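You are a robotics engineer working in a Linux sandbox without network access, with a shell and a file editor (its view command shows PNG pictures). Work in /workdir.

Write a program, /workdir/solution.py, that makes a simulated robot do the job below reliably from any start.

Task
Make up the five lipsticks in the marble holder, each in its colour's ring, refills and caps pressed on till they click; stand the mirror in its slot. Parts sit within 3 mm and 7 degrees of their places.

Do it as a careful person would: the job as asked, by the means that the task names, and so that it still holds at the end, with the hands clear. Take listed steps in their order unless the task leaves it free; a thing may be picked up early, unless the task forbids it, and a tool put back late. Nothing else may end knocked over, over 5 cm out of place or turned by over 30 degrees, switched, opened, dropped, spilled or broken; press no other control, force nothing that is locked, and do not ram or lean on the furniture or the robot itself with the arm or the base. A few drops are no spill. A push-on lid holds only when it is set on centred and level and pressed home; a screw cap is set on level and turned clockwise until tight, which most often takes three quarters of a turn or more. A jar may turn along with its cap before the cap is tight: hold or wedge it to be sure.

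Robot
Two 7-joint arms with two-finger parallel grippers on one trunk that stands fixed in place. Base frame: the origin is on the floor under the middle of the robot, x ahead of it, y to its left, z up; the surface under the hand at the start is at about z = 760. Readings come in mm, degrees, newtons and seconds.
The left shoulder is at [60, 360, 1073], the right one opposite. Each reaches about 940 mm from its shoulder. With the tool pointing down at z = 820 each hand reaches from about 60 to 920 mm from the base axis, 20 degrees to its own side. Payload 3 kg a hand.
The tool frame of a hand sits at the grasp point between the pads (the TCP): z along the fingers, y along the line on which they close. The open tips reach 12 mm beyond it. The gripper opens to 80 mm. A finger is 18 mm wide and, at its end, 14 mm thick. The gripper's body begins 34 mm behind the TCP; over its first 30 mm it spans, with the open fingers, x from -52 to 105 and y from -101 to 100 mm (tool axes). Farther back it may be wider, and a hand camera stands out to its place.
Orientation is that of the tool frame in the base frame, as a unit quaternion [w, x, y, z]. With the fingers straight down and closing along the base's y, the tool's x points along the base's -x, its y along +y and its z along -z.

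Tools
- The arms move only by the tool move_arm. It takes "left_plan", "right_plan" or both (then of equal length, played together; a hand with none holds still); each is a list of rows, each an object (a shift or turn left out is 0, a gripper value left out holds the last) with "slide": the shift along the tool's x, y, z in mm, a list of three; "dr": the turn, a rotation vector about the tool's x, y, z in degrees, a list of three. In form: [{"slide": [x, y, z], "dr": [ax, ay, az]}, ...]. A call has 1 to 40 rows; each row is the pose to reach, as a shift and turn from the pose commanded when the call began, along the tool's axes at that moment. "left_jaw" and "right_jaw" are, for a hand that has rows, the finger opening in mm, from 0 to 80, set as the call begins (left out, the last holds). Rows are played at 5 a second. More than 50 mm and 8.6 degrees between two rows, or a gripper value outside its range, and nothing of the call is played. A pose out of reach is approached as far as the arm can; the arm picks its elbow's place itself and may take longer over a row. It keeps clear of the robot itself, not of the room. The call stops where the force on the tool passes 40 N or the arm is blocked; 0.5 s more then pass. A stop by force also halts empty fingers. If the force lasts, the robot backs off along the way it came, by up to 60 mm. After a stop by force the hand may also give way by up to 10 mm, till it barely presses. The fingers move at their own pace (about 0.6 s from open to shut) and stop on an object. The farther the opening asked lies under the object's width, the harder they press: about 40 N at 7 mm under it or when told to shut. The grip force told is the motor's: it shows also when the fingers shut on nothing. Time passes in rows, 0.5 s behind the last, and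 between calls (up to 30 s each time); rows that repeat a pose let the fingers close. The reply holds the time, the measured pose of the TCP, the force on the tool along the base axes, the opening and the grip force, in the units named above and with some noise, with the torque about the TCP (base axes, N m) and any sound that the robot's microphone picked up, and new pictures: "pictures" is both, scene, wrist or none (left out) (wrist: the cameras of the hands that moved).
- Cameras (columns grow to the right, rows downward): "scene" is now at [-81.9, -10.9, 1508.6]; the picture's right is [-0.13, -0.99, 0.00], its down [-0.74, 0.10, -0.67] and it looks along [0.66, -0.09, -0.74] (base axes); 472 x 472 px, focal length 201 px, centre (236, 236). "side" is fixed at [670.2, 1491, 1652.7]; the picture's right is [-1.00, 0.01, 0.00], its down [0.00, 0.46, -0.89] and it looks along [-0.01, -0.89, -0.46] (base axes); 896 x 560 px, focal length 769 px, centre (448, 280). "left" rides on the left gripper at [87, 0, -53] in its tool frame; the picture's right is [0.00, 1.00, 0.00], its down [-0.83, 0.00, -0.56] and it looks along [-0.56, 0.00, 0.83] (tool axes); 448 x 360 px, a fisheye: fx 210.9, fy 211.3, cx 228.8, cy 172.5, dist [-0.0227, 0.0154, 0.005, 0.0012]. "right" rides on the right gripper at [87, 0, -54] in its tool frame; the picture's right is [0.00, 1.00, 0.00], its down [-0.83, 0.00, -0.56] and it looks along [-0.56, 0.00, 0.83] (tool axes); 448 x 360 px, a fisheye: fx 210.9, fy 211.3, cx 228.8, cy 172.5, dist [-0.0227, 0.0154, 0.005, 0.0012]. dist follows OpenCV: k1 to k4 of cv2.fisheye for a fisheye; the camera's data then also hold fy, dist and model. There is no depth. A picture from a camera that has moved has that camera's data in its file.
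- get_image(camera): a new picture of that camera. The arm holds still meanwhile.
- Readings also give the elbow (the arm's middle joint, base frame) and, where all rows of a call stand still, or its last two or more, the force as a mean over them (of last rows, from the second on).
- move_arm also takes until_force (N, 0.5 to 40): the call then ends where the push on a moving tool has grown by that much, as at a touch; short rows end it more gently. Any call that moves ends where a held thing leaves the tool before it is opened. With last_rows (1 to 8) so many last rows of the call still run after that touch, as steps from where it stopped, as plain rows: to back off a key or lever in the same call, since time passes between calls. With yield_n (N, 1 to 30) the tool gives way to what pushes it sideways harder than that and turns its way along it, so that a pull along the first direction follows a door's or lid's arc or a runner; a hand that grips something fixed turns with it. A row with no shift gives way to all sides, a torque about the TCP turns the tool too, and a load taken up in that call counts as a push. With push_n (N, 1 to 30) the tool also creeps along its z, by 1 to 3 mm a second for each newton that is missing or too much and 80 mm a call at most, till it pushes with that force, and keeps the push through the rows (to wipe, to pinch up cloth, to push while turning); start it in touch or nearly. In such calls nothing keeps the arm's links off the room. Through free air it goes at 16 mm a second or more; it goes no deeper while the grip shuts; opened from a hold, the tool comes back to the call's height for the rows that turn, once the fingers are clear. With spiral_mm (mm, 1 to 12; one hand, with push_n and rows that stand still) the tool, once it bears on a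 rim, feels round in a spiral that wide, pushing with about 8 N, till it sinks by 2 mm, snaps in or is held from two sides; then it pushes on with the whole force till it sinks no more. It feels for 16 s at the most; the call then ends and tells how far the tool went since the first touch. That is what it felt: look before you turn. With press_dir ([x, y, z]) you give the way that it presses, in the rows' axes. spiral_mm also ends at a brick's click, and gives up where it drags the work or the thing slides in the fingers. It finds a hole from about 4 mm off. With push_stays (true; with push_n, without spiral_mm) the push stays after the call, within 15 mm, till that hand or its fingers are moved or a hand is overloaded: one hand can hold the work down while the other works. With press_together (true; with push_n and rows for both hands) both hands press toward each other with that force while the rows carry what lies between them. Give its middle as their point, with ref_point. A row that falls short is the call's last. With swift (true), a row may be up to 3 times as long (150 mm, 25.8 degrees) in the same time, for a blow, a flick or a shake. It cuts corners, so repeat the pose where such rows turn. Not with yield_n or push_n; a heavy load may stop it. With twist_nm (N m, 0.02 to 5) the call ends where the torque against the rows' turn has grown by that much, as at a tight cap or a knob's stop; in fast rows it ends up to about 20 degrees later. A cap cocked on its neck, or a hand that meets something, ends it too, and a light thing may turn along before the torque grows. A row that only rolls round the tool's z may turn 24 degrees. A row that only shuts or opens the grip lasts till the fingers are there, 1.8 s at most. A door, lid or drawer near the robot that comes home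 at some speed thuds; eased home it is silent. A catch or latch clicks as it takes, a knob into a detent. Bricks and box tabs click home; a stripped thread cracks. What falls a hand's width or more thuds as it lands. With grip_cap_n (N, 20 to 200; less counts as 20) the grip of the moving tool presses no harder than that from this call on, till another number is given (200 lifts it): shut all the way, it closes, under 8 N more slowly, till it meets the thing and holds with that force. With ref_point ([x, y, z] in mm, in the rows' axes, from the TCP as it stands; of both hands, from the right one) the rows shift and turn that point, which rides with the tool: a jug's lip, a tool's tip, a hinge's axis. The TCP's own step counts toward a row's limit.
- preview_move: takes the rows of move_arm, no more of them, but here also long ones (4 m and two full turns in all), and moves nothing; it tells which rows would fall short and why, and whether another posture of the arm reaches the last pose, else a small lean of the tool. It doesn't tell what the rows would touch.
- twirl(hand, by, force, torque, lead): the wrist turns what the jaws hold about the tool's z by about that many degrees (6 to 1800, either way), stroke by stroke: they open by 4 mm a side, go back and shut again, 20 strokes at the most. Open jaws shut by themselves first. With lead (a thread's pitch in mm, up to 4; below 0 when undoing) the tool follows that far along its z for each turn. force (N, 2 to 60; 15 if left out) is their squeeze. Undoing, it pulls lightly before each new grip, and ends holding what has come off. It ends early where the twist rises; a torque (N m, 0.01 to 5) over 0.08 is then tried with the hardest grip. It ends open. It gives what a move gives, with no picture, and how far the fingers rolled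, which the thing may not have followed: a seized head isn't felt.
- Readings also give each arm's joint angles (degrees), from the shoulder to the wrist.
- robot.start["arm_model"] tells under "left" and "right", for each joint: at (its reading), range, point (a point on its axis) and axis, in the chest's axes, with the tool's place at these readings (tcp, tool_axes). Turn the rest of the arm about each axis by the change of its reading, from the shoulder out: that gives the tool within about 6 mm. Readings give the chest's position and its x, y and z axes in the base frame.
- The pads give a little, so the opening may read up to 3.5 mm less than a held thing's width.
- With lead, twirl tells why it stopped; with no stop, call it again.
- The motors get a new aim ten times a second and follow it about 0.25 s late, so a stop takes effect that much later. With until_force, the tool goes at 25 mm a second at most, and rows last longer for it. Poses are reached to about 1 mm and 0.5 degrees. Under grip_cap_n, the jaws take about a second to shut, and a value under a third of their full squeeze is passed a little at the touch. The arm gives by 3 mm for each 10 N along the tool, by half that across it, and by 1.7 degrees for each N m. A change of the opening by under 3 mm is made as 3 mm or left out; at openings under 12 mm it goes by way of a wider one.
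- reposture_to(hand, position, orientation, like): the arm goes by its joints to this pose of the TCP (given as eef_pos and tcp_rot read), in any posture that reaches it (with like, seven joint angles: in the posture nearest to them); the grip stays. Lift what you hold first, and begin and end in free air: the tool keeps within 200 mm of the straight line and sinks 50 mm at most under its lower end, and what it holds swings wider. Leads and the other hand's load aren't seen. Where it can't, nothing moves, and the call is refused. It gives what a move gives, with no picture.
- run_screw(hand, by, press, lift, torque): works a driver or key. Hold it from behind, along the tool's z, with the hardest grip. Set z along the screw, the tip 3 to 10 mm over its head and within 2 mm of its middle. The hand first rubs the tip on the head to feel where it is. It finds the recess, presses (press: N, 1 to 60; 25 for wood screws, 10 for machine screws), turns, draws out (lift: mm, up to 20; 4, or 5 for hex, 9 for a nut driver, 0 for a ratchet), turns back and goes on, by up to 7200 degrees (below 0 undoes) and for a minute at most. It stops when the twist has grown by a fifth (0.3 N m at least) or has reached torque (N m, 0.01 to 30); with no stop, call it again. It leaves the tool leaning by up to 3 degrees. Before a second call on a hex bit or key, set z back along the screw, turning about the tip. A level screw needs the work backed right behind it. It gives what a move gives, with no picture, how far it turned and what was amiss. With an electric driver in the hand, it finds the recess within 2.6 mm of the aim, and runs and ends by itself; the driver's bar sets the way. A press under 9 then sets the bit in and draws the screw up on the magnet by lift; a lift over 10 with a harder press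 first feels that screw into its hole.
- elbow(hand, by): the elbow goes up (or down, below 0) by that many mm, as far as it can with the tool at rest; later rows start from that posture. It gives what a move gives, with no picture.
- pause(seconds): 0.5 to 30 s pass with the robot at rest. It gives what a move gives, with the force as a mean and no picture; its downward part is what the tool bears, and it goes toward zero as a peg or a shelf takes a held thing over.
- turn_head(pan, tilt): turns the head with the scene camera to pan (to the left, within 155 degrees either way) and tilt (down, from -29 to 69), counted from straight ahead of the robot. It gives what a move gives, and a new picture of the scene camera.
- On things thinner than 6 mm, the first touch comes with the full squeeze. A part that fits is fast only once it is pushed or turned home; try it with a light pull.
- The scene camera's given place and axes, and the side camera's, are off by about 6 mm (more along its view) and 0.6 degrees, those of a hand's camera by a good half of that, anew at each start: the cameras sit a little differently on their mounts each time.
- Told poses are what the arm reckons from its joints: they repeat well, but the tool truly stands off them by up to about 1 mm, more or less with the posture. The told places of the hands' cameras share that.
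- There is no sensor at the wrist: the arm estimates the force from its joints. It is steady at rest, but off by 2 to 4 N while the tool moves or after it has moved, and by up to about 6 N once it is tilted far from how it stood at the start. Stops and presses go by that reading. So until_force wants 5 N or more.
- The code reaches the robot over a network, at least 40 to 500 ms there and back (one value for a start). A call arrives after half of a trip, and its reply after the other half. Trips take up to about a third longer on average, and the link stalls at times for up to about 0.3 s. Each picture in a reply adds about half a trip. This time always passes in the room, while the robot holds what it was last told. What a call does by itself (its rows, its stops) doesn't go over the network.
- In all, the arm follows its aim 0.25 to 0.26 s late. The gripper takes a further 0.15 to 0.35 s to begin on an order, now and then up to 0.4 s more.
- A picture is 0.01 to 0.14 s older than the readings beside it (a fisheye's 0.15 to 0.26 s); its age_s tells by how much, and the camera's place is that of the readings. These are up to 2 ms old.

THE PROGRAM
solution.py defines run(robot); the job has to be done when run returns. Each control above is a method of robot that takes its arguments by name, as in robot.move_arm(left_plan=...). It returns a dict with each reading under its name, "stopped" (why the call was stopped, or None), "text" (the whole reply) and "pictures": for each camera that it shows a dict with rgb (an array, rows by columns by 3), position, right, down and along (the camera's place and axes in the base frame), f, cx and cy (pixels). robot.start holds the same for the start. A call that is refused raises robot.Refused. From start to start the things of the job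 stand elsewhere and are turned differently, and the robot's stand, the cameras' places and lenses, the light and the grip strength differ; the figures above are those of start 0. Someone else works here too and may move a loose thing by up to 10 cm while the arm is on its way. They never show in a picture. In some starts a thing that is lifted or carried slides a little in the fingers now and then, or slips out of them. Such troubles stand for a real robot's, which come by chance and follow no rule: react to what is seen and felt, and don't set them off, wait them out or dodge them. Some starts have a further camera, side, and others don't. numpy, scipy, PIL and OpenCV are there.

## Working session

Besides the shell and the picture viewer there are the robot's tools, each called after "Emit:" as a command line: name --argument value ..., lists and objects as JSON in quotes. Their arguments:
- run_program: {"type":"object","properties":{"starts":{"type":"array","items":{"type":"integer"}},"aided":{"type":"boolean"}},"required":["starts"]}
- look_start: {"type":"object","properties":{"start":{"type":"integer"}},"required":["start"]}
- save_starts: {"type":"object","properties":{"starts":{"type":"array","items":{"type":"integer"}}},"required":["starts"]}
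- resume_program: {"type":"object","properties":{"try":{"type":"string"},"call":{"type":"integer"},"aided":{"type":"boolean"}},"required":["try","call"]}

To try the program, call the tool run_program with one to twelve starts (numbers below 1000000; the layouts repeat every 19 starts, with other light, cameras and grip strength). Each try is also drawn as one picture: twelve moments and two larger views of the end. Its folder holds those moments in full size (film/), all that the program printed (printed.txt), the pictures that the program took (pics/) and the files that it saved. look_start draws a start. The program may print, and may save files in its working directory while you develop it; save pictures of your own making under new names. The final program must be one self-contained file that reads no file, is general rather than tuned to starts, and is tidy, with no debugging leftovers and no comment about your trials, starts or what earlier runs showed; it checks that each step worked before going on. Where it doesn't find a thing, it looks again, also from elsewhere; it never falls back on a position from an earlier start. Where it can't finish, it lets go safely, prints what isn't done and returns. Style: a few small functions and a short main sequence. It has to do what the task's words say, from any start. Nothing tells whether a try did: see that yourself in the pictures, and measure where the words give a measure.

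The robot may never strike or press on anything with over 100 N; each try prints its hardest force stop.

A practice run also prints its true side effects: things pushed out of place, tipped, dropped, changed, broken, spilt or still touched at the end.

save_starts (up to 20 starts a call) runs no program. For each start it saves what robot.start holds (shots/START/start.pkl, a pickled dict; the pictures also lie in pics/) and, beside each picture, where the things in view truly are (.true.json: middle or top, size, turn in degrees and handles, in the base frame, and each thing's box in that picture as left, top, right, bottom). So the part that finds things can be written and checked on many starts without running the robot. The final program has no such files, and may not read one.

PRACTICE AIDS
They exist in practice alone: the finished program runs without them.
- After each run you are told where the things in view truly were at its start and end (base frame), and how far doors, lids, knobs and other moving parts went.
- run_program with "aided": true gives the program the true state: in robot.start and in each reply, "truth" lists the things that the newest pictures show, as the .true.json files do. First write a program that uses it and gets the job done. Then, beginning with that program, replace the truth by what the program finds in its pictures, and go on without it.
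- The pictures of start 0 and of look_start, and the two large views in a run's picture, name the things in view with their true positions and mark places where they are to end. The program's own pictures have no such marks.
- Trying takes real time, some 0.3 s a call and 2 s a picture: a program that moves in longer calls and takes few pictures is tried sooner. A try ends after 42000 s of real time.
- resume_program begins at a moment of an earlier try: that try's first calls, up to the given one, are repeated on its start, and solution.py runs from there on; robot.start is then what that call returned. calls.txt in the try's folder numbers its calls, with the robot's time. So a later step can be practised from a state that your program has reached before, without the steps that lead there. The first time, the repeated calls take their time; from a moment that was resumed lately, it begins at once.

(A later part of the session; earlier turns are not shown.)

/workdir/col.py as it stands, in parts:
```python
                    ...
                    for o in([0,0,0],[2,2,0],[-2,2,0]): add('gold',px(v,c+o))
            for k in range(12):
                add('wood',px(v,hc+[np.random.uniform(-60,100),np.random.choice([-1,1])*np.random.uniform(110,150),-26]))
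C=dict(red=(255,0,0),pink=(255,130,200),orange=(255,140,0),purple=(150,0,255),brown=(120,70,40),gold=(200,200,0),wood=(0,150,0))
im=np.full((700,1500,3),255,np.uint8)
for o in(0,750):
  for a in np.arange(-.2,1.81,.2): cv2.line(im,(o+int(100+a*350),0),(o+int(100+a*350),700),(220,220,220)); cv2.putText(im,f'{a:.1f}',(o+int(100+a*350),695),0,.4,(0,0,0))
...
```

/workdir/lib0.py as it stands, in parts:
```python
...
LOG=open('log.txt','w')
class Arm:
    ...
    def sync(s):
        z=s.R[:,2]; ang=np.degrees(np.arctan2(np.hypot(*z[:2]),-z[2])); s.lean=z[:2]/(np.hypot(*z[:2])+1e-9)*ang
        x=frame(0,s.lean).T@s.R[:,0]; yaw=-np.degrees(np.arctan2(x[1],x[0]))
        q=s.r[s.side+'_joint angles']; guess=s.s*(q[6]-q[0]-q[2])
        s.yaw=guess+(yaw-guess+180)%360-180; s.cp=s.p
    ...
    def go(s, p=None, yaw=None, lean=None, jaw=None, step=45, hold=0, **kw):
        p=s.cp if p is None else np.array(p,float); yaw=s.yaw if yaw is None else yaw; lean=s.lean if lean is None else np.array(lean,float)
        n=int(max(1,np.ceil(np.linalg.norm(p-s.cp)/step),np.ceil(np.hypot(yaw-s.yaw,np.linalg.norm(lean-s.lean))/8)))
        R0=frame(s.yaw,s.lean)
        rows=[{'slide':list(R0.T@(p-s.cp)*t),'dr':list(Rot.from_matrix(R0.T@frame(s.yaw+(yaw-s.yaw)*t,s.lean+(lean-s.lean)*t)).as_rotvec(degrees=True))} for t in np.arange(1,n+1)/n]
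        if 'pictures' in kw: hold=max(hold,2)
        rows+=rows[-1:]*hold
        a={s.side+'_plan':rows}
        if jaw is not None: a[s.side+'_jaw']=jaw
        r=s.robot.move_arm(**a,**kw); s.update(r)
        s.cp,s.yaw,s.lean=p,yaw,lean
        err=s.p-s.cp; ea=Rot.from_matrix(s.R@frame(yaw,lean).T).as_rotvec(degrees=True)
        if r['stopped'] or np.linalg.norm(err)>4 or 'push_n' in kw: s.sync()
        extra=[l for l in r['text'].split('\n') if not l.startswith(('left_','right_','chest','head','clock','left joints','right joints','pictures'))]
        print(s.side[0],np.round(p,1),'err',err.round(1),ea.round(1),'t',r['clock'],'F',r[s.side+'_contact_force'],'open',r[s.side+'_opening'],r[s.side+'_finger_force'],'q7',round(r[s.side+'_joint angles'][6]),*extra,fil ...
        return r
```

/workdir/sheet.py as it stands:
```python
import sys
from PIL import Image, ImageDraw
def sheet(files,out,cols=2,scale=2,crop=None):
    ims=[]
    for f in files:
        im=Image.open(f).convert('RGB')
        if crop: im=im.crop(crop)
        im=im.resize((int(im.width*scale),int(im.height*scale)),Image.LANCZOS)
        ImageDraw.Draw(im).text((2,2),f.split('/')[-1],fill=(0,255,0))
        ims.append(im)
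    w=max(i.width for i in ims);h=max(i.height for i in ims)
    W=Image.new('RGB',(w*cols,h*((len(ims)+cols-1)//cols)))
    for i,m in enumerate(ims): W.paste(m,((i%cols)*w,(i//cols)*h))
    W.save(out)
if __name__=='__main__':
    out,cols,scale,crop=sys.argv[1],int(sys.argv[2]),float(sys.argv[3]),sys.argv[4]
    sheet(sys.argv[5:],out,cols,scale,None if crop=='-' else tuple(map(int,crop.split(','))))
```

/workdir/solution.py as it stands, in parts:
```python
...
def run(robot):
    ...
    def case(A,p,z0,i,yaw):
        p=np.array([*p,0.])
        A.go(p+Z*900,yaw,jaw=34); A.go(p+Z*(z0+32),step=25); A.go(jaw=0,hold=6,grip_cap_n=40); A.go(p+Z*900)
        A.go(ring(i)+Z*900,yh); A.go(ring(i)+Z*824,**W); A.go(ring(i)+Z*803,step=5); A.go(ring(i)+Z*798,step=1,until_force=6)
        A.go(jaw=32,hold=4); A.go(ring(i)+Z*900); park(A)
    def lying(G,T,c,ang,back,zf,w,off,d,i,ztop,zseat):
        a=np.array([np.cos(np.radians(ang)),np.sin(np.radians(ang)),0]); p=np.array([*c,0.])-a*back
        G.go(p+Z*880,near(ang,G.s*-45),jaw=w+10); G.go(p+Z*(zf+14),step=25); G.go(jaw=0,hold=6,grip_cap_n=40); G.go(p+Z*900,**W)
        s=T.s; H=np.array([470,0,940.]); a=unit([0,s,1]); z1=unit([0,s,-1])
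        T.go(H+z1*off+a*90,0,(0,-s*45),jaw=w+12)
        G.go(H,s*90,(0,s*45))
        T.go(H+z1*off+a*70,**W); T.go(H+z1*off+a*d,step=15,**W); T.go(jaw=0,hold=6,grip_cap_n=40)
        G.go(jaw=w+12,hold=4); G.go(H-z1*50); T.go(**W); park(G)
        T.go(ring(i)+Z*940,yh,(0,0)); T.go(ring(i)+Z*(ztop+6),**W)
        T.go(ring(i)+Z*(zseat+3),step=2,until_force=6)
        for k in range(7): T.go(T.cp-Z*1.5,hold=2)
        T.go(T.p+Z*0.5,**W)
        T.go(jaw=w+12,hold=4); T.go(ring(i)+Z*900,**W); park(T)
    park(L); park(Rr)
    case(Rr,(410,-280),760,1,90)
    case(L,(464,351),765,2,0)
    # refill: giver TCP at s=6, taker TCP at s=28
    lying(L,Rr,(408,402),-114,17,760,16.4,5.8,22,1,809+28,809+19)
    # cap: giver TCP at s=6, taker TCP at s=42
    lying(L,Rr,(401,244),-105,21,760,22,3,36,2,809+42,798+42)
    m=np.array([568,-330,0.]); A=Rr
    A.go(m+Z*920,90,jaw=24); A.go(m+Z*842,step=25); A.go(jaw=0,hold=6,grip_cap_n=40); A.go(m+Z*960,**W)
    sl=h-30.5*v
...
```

```bash
cd /workdir && cut -c1-230 runs/010_start2/log.txt | sed -n '8,12p;20,90p'; ls runs/010_start2/pics | grep png
```

```text
r [552.1  43.5 824. ] err [-0.2  0.2  0.3] [ 0.2 -0.3  0.1] t 16.9 F [0.1, -0.4, -0.5] open 20.8 25.1 q7 54
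r [552.1  43.5 803. ] err [0.3 0.  0.4] [ 0.2 -0.1  0.1] t 18.7 F [-0.5, 0.8, 1.3] open 20.8 26.3 q7 54
r [552.1  43.5 798. ] err [ 0.1 -0.2  1.7] [ 0.2 -0.1  0.1] t 20.4 F [-0.8, 0.6, 3.5] open 20.8 26.4 q7 54
r [552.1  43.5 798. ] err [ 0.3 -0.1  0.7] [ 0.2 -0.1  0.1] t 22.6 F [-0.4, 0.9, 1.0] open 31.8 0.1 q7 54
r [552.1  43.5 900. ] err [-0.1 -0.4  0.5] [ 0.2 -0.1  0.1] t 24.1 F [-0.4, 0.1, -0.8] open 31.8 0.1 q7 54
l [509.8  55.6 803. ] err [-0.8 -0.2 -0.1] [-0.1  0.1  0. ] t 40.9 F [-1.8, 0.2, 0.5] open 21.0 25.9 q7 26
l [509.8  55.6 798. ] err [-0.6 -0.3  2.4] [-0.1  0.1  0. ] t 42.8 F [0.6, 1.1, 0.5] open 20.8 25.9 q7 26 stopped in row 5 (left hand): the force on the tool changed by as much as was asked; the commanded pose now lies on the row'
l [509.2  55.3 800.4] err [ 0.7 -0.6 -0.2] [-0.  0. -0.] t 44.9 F [1.1, 1.5, 0.0] open 31.8 0.1 q7 26
l [509.8  55.6 900. ] err [ 0.3 -0.  -0.2] [-0.  -0.1  0. ] t 46.3 F [1.4, 1.0, -1.0] open 31.8 0.0 q7 22
l [ 450.  300. 1000.] err [ 0.   0.4 -0.2] [ 0.1  0.  -0.1] t 48.5 F [2.2, 1.4, -0.4] open 31.8 0.0 q7 8
l [414.9 417.5 880. ] err [-0.2  0.2  0.2] [-0.3 -0.  -0.2] t 52.1 F [0.3, 0.7, 0.6] open 26.9 0.1 q7 -116
l [414.9 417.5 774. ] err [ 1.2 -0.3  7.6] [-0.1 -1.1  0. ] t 53.8 F [-4.9, 3.5, 20.8] open 25.8 0.2 q7 -145
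l [416.1 417.2 781.6] err [ 2.5 -0.3  0.1] [ 0.  -0.3 -0.3] t 56.3 F [4.0, -0.1, 19.5] open 14.7 26.3 q7 -146
l [414.9 417.5 900. ] err [ 1.7  0.4 -7.5] [0.1 1.  0. ] t 58.0 F [1.9, 1.2, -1.3] open 14.6 25.9 q7 -113
r [470.  -67.7 999.5] err [-0.6  0.1  0.2] [-0.3  0.   0.3] t 59.9 F [0.8, -5.3, 0.3] open 28.8 0.0 q7 -24
l [470.   0. 940.] err [ 0.  -0.9 -0.2] [ 0.2 -0.  -0.3] t 62.6 F [-1.7, 0.1, -0.8] open 14.6 26.0 q7 -123
r [470.  -53.6 985.4] err [-0.5  0.7 -1.2] [-0.3  0.1  0.1] t 63.9 F [1.0, -4.4, 0.5] open 28.8 0.1 q7 -26
r [470.  -19.7 951.5] err [-0.7 -0.2 -1.5] [-0.4  0.2  0.2] t 65.9 F [1.0, -6.7, -1.3] open 29.3 0.9 q7 -32
r [470.  -19.7 951.5] err [ 0.2 -2.8 -3.3] [-0.6  0.  -0.1] t 68.5 F [0.8, -11.3, -0.3] open 15.7 25.9 q7 -32
l [470.   0. 940.] err [-0.3 -0.7  0.3] [ 0.1 -0.1  0.1] t 70.6 F [-0.7, 0.5, -2.0] open 28.3 0.0 q7 -123
l [470.   35.4 975.4] err [-0.3 -0.4  0.2] [ 0.1 -0.1  0.1] t 71.7 F [-0.8, -0.3, -2.5] open 28.3 0.1 q7 -118
r [470.2 -22.5 948.2] err [-0.7  3.   1.8] [ 0.4 -0.1  0.1] t 73.0 F [1.4, -4.5, -0.1] open 15.5 25.6 q7 -32
l [ 450.  300. 1000.] err [ 0.  -0.1  0.2] [0.1 0.  0.1] t 76.3 F [0.7, 0.6, 0.3] open 28.3 0.1 q7 14
r [552.1  43.5 940. ] err [-0.9  3.4  3.1] [ 0.3 -0.2 -0.1] t 78.2 F [-1.1, -1.7, -0.1] open 15.5 25.8 q7 44
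r [552.1  43.5 843. ] err [-0.3  0.1 -0.6] [0.  0.1 0.1] t 79.8 F [0.1, -1.2, -0.5] open 15.5 26.5 q7 39
r [552.1  43.5 831. ] err [ 0.5 -0.6  0.2] [ 0.1 -0.   0.1] t 81.8 F [-0.3, -1.8, 1.1] open 15.5 25.5 q7 38
r [552.1  43.5 829.5] err [ 0.3 -0.6  0.1] [0.  0.1 0.1] t 83.1 F [-0.3, -1.6, 0.9] open 15.5 26.1 q7 38
r [552.1  43.5 828. ] err [ 0.3 -0.4 -0.2] [0.  0.1 0.1] t 84.4 F [-0.2, -1.6, 2.0] open 15.5 26.2 q7 38
r [552.1  43.5 826.5] err [ 0.3 -0.3  1.2] [ 0.1 -0.   0.1] t 85.7 F [-0.1, -1.7, 3.4] open 15.5 25.2 q7 38
r [552.1  43.5 825. ] err [0.6 0.6 2.1] [ 0.2 -0.   0.1] t 87.0 F [-0.7, -1.9, 7.0] open 15.5 26.1 q7 38
r [552.1  43.5 823.5] err [0.6 0.5 3.5] [ 0.2 -0.   0.1] t 88.2 F [-0.6, -1.4, 8.7] open 15.5 26.1 q7 38
r [552.1  43.5 822. ] err [0.7 0.5 4.9] [ 0.3 -0.   0.1] t 89.5 F [-1.0, -1.6, 10.7] open 15.5 26.1 q7 38
r [552.8  44.  825.4] err [0.1 0.3 1.3] [-0.  -0.1 -0. ] t 90.8 F [-2.0, -2.4, 14.5] open 15.5 26.7 q7 38
r [552.9  44.3 827.2] err [-0.3  0.3 -0.3] [-0.  -0.1 -0. ] t 92.2 F [0.0, -2.2, 10.9] open 15.5 26.8 q7 38
r [552.9  44.3 827.2] err [-0.2  0.1 -0.4] [-0.1  0.  -0. ] t 94.8 F [0.3, -1.1, 1.0] open 28.5 0.0 q7 38
r [552.1  43.5 900. ] err [-1.  -0.1 -5.5] [-0.3  0.2  0. ] t 96.3 F [-2.1, -1.6, 0.7] open 28.5 0.0 q7 41
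r [ 450. -300. 1000.] err [ 1.2 -0.2 -0.6] [-0.1 -0.1  0. ] t 99.0 F [-0.4, 0.5, -0.4] open 28.5 0.1 q7 28
l [406.4 264.3 880. ] err [-0.3 -0.5 -0.4] [ 0.3  0.  -0.2] t 102.4 F [0.6, 1.8, 0.3] open 32.3 0.2 q7 -82
l [406.4 264.3 774. ] err [ 0.8 -0.1  7.5] [-0.1 -1.1 -0.1] t 104.1 F [-3.0, 6.7, 22.9] open 31.4 0.1 q7 -111
l [407.2 264.2 781.5] err [ 3.  -1.4  0.4] [-0.2 -0.3  0.2] t 106.6 F [3.9, 2.2, 19.9] open 20.8 26.7 q7 -112
l [406.4 264.3 900. ] err [ 1.2 -0.2 -7.3] [0.1 1.  0.2] t 108.5 F [0.6, 1.6, -0.1] open 20.8 25.5 q7 -79
r [ 470.   -65.8 1001.5] err [ 0.1 -0.3  0.1] [-0.1  0.   0.3] t 110.5 F [0.4, -2.9, 0.2] open 34.6 0.0 q7 8
l [470.   0. 940.] err [-0.3  0.8 -1.2] [ 0.   0.3 -0. ] t 113.3 F [-0.8, 1.4, -1.8] open 20.8 25.5 q7 -123
r [470.  -51.6 987.4] err [ 0.4 -0.4  0.4] [-0.1 -0.1  0.3] t 114.6 F [1.3, -2.8, 0.3] open 34.6 0.1 q7 8
r [470.  -27.6 963.3] err [ 0.6 -0.2 -0.5] [-0.1 -0.1  0.3] t 116.3 F [0.2, -3.8, -0.1] open 34.6 0.2 q7 6
r [470.  -27.6 963.3] err [ 1.3 -1.9 -1.1] [-0.6 -0.   0.1] t 118.9 F [1.4, -7.2, -0.1] open 23.2 26.3 q7 7
l [470.   0. 940.] err [-0.5  1.4 -0.8] [ 0.2  0.4 -0.2] t 122.2 F [-1.0, 0.0, -2.7] open 33.8 0.0 q7 -123
l [470.   35.4 975.4] err [ 0.1 -0.7 -0.8] [0.1 0.2 0. ] t 123.3 F [-0.6, -0.5, -2.7] open 33.8 0.0 q7 -118
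r [470.  -27.6 963.3] err [ 0.8 -0.1 -0.6] [-0.1 -0.1  0.3] t 124.6 F [1.1, -4.0, -0.8] open 22.1 26.1 q7 6
l [ 450.  300. 1000.] err [0.5 0.3 0. ] [-0.1  0.   0. ] t 128.0 F [0.5, 1.2, -1.1] open 33.8 0.1 q7 15
r [509.8  55.6 940. ] err [0.4 0.4 1.2] [-0.  -0.2  0.3] t 129.8 F [-1.9, 0.4, -0.6] open 22.1 26.1 q7 87
r [509.8  55.6 857. ] err [ 0.6 -0.2  0.1] [-0.  -0.1  0.4] t 131.3 F [-1.2, 0.4, -0.7] open 22.1 26.0 q7 95
r [509.8  55.6 843. ] err [ 0.6 -0.3 11.6] [-0.  -0.1  0.4] t 132.9 F [-1.2, 0.3, 0.2] open 22.1 26.3 q7 95 stopped in row 4 (right hand): the force on the tool changed by as much as was asked; the commanded pose now lies on the r
r [510.4  55.3 853.1] err [0.  0.1 1.3] [-0. -0.  0.] t 134.2 F [-1.5, -0.3, 4.4] open 22.1 26.0 q7 95
r [510.4  55.3 851.6] err [0.2 0.3 2.8] [-0.1  0.  -0. ] t 135.5 F [-1.7, -0.7, 6.7] open 22.1 25.9 q7 95
r [510.4  55.3 850.1] err [0.4 0.5 4.2] [-0.1 -0.1 -0. ] t 136.8 F [-2.2, -1.0, 8.9] open 22.1 25.9 q7 95
r [510.8  55.8 852.8] err [ 0.  -0.2  1.3] [ 0.1 -0.   0. ] t 138.0 F [-2.0, -0.7, 12.2] open 22.1 25.7 q7 96
r [510.8  55.8 851.3] err [0.3 1.1 2.7] [-0. -0.  0.] t 139.3 F [-2.3, -0.6, 13.8] open 22.1 25.6 q7 95
r [510.8  55.8 849.8] err [0.3 0.7 4.2] [ 0.2 -0.1 -0.1] t 140.6 F [-1.4, 0.2, 16.3] open 22.1 25.7 q7 96
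r [511.1  56.5 852.5] err [-0.1  1.1  1.1] [-0.1 -0.1 -0. ] t 141.8 F [-0.7, -0.2, 20.2] open 22.1 26.7 q7 96
r [511.   57.6 854.1] err [ 0.1  0.2 -0.4] [-0.1 -0.1 -0. ] t 143.1 F [-0.9, 0.1, 16.1] open 22.1 25.8 q7 96
r [511.   57.6 854.1] err [ 0.2  0.2 -0.1] [-0.1 -0.1 -0. ] t 145.8 F [-0.8, 1.1, -0.4] open 33.9 0.0 q7 96
r [509.8  55.6 900. ] err [-0.8 -1.  -8.6] [0.1 0.5 0. ] t 147.3 F [0.9, 0.5, -0.6] open 33.9 0.1 q7 94
r [ 450. -300. 1000.] err [-1.6  0.1  0.6] [ 0.1 -0.1 -0.2] t 149.9 F [0.1, 1.1, 0.3] open 33.9 0.1 q7 53
r [ 568. -330.  920.] err [-0.4  0.4  0.1] [-0.2  0.   0.3] t 153.0 F [-0.2, 0.6, 0.5] open 24.0 0.0 q7 -40
r [ 568. -330.  842.] err [-0.6 -0.2  1. ] [-0.2 -0.1  0. ] t 154.5 F [0.0, 0.2, 1.3] open 24.0 0.1 q7 -38
r [ 568. -330.  842.] err [-0.6  0.   0.8] [-0.2 -0.2  0. ] t 157.0 F [0.0, 0.3, 1.0] open 4.6 25.9 q7 -38
r [ 568. -330.  960.] err [-1.1 -0.2  0.6] [-0.2 -0.1  0. ] t 158.7 F [-1.2, 0.0, -1.4] open 4.6 25.8 q7 -41
r [498.6  16.7 960. ] err [-0.8 -0.1  0.1] [-0.1 -0.5  0.1] t 162.2 F [-0.8, -1.2, -0.4] open 4.6 26.2 q7 93
r [498.6  16.7 869. ] err [0. 0. 0.] [-0.  -0.2  0.3] t 163.9 F [0.7, -0.1, 0.0] open 4.6 26.0 q7 96
r [498.6  16.7 840. ] err [ 0.5 -0.5  6.3] [-0.  -0.2  0.1] t 167.6 F [-0.2, 0.3, 1.2] open 4.6 26.4 q7 97 stopped in row 15 (right hand): the force on the tool changed by as much as was asked; the commanded pose now lies on the r
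r [499.1  16.2 846.3] err [-0.5  0.5 -0.2] [-0. -0. -0.] t 169.7 F [0.4, 0.5, 0.2] open 19.5 0.1 q7 97
r [498.6  16.7 950. ] err [-0.7  0.6 -0.1] [-0. -0. -0.] t 171.4 F [0.6, 0.4, 0.4] open 19.5 0.0 q7 93
r [ 450. -300. 1000.] err [-1.3  1.1  0.2] [ 0.  -0.1  0. ] t 173.8 F [0.1, 1.4, -0.9] open 19.5 0.1 q7 55
000_left.png
000_right.png
000_scene.png
000_side.png
010_right.png
025_left.png
037_left.png
041_right.png
042_right.png
048_right.png
052_right.png
063_right.png
066_right.png
072_left.png
076_right.png
078_right.png
083_right.png
087_right.png
097_right.png
100_right.png
106_right.png
108_right.png
112_right.png
```

View /workdir/runs/010_start2/film.png

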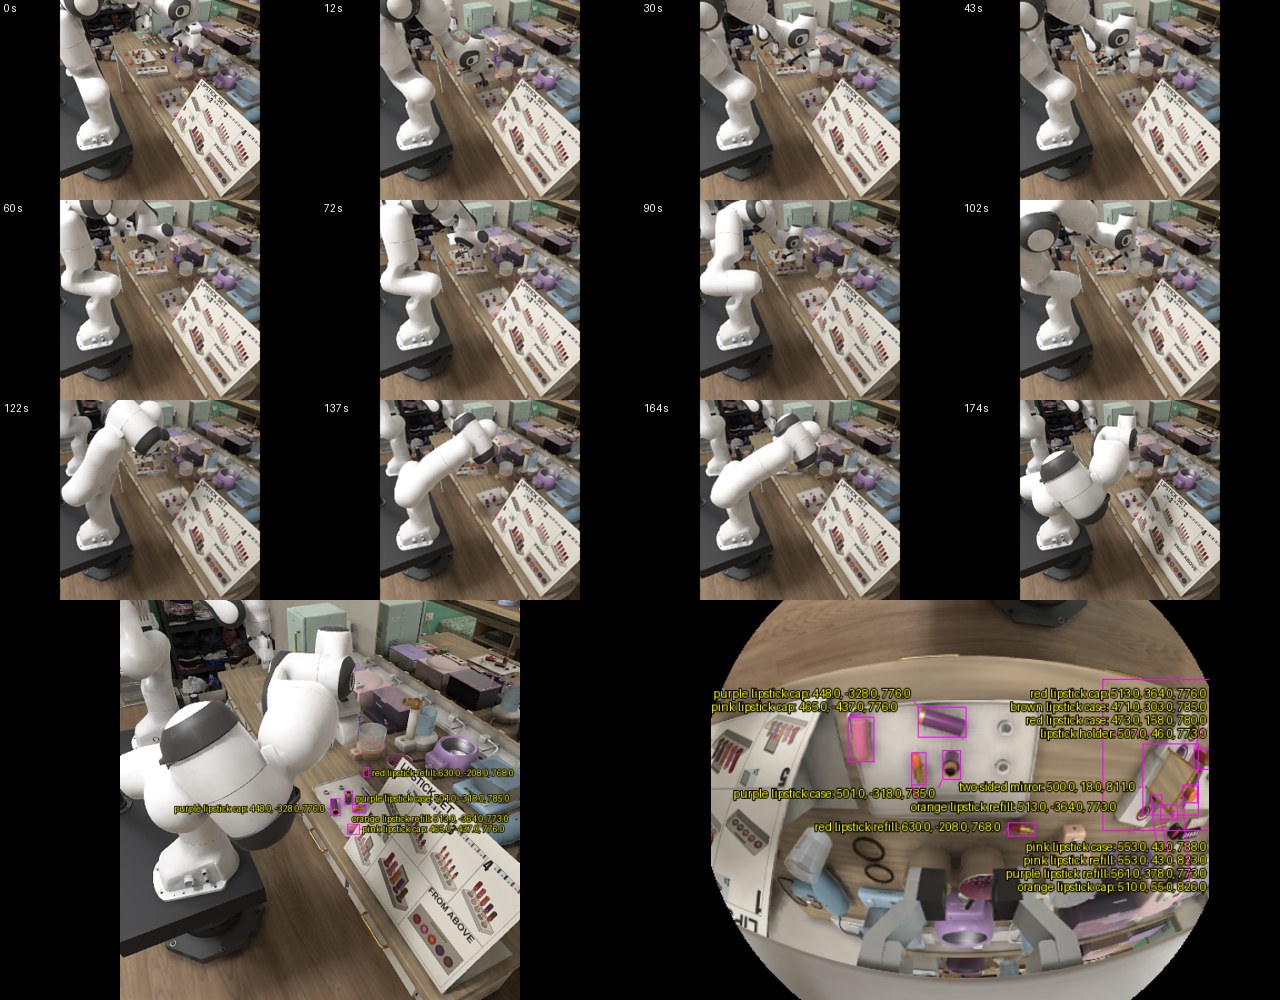

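```bash
cd /workdir && grep -n -i -E "click|sound|hear|micro" runs/010_start2/log.txt | cut -c1-400; sed -n '40,62p' runs/010_start2/calls.txt | cut -c1-260; cd runs/010_start2/pics; python3 ../../../sheet.py ../../../v/a.png 4 1.0 - 037_left.png 041_right.png 042_right.png 048_right.png 052_right.png 063_right.png 066_right.png 072_left.png 076_right.png 078_right.png 083_right.png 087_right.png 097_right.png 100_right.png 106_right.png 112_right.png
```

```text
40 81.8 s move_arm
41 83.1 s move_arm
42 84.4 s move_arm
43 85.7 s move_arm
44 87.0 s move_arm
45 88.2 s move_arm
46 89.5 s move_arm
47 90.8 s move_arm
48 92.2 s move_arm
49 94.8 s move_arm
50 96.3 s move_arm
51 99.0 s move_arm
52 102.4 s move_arm
53 104.1 s move_arm
54 106.6 s move_arm
55 108.5 s move_arm
56 110.5 s move_arm
57 113.3 s move_arm
58 114.6 s move_arm
59 116.3 s move_arm
60 118.9 s move_arm
61 122.2 s move_arm
62 123.3 s move_arm
```

View /workdir/v/a.png

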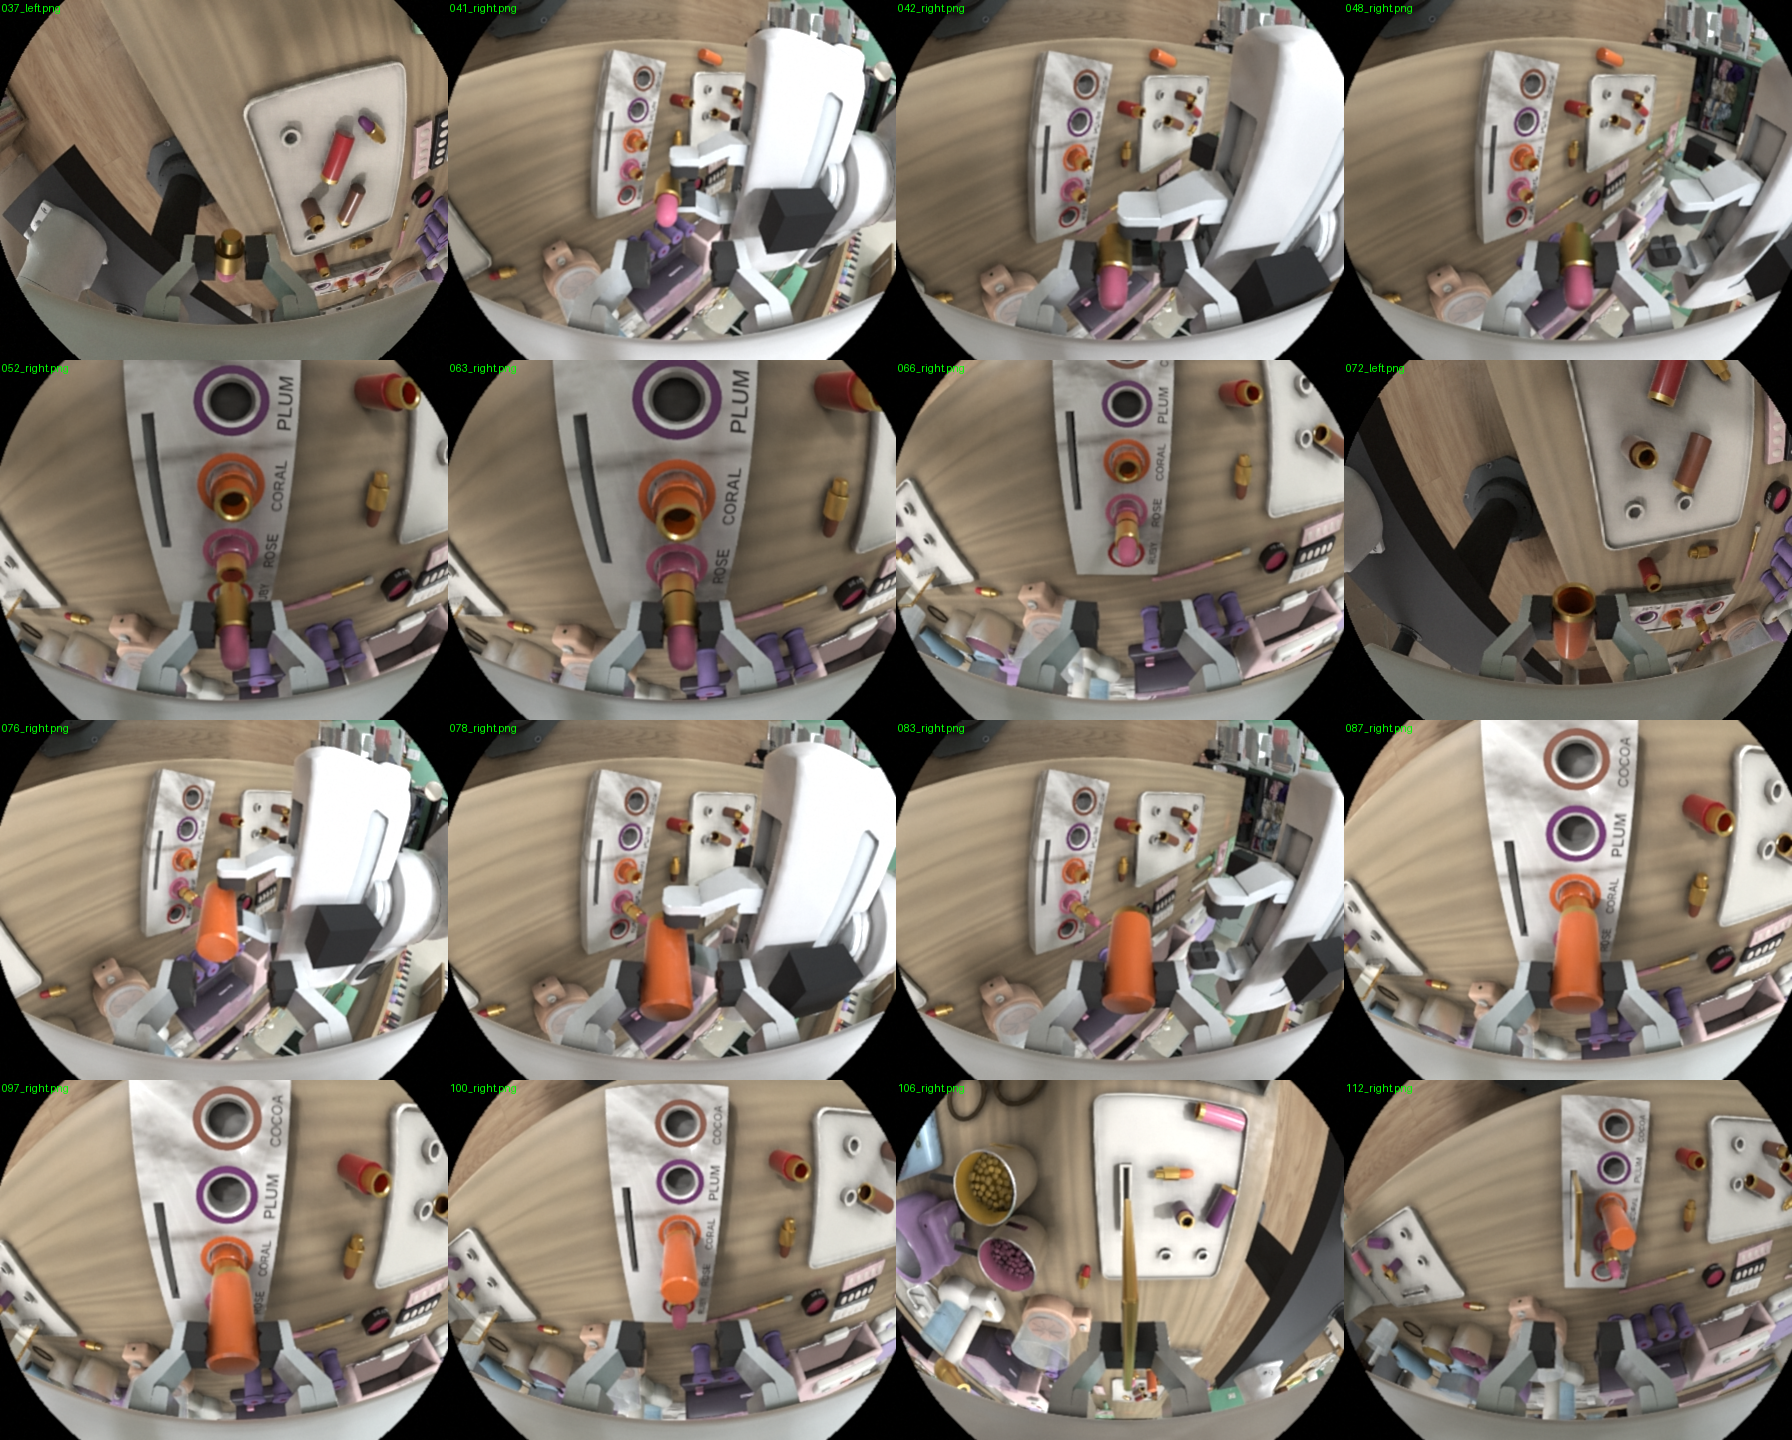

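```bash
cd /workdir && python3 - <<'E'
s=open('lib0.py').read()
s=s.replace("if r['stopped'] or np.linalg.norm(err)>4 or 'push_n' in kw: s.sync()","if r['stopped'] or 'push_n' in kw or (np.linalg.norm(err)>3 and np.linalg.norm(r[s.side+'_contact_force'])<4): s.sync()")
s=s.replace("'q7',round(r[s.side+'_joint angles'][6])","'q',np.round(r[s.side+'_joint angles']).astype(int),{k:v for k,v in r.items() if not k.startswith(('left_','right_','chest','head','clock','pictures','text','truth','stopped'))}")
open('lib0.py','w').write(s)
s=open('solution.py').read()
i=s.index('    case(Rr,(410')
s=s[:i]+'''    case(Rr,(501,-318),765,3,90)
    lying(L,Rr,(565,378),128,17,765,16.4,5.8,22,3,809+28,809+19)
    lying(Rr,L,(448,-328),71,21,765,22,3,30,3,809+36+38,798+36)
'''
s=s.replace("for k in range(7): T.go(T.cp-Z*1.5,hold=2)\n        T.go(T.p+Z*0.5,**W)","""for k in range(12):
            r=T.go(T.cp-Z*1.5,hold=2)
            if r[T.side+'_contact_force'][2]>28: break
        print(r['text'],file=LOG)
        T.go(T.cp+Z*10,**W)""")
open('solution.py','w').write(s)
E
```

```text
(no output)
```

Emit:
run_program --starts '[2]'

```text
start 2: the program ran to its end; ended at 144 s after 77 calls; force stops 1, the hardest at 115 N; side effects: none; picture: runs/011_start2/film.png
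truly, at the start (base frame, mm): lipstick holder middle [507.0, 46.0, 773.0], turned 164.0 degrees; red lipstick case middle [473.0, 158.0, 780.0], turned -27.0 degrees; pink lipstick case middle [410.0, -280.0, 780.0], turned -167.0 degrees; orange lipstick case middle [464.0, 351.0, 785.0], turned -172.0 degrees; purple lipstick case middle [501.0, -318.0, 785.0], turned 138.0 degrees; brown lipstick case middle [475.0, 302.0, 785.0], turned 40.0 degrees; two-sided mirror middle [568.0, -330.0, 807.0], turned -90.0 degrees; red lipstick refill middle [630.0, -208.0, 768.0], turned -35.0 degrees; pink lipstick refill middle [408.0, 402.0, 768.0], turned -114.0 degrees; orange lipstick refill middle [513.0, -364.0, 773.0], turned 95.0 degrees; purple lipstick refill middle [565.0, 378.0, 773.0], turned 130.0 degrees; brown lipstick refill middle [553.0, 159.0, 768.0], turned -10.0 degrees; red lipstick cap middle [515.0, 363.0, 776.0], turned -119.0 degrees; pink lipstick cap middle [465.0, -437.0, 776.0], turned -6.0 degrees; orange lipstick cap middle [401.0, 244.0, 771.0], turned 75.0 degrees; purple lipstick cap middle [448.0, -328.0, 776.0], turned -109.0 degrees
truly, at the end (base frame, mm): lipstick holder middle [507.0, 46.0, 773.0], turned 164.0 degrees; red lipstick case middle [473.0, 158.0, 780.0], turned -27.0 degrees; pink lipstick case middle [410.0, -280.0, 780.0], turned -167.0 degrees; orange lipstick case middle [464.0, 351.0, 785.0], turned -172.0 degrees; purple lipstick case middle [467.0, 68.0, 788.0], turned 41.0 degrees; brown lipstick case middle [475.0, 302.0, 785.0], turned 40.0 degrees; two-sided mirror middle [564.0, -330.0, 807.0], turned -90.0 degrees; red lipstick refill middle [630.0, -208.0, 768.0], turned -35.0 degrees; pink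 lipstick refill middle [408.0, 402.0, 768.0], turned -114.0 degrees; orange lipstick refill middle [514.0, -364.0, 773.0], turned 96.0 degrees; purple lipstick refill middle [467.0, 68.0, 822.0], turned 75.0 degrees; brown lipstick refill middle [553.0, 159.0, 768.0], turned -10.0 degrees; red lipstick cap middle [515.0, 363.0, 776.0], turned -119.0 degrees; pink lipstick cap middle [466.0, -437.0, 776.0], turned -6.0 degrees; orange lipstick cap middle [401.0, 244.0, 771.0], turned 75.0 degrees; purple lipstick cap middle [467.0, 68.0, 826.0], turned -104.0 degrees
```

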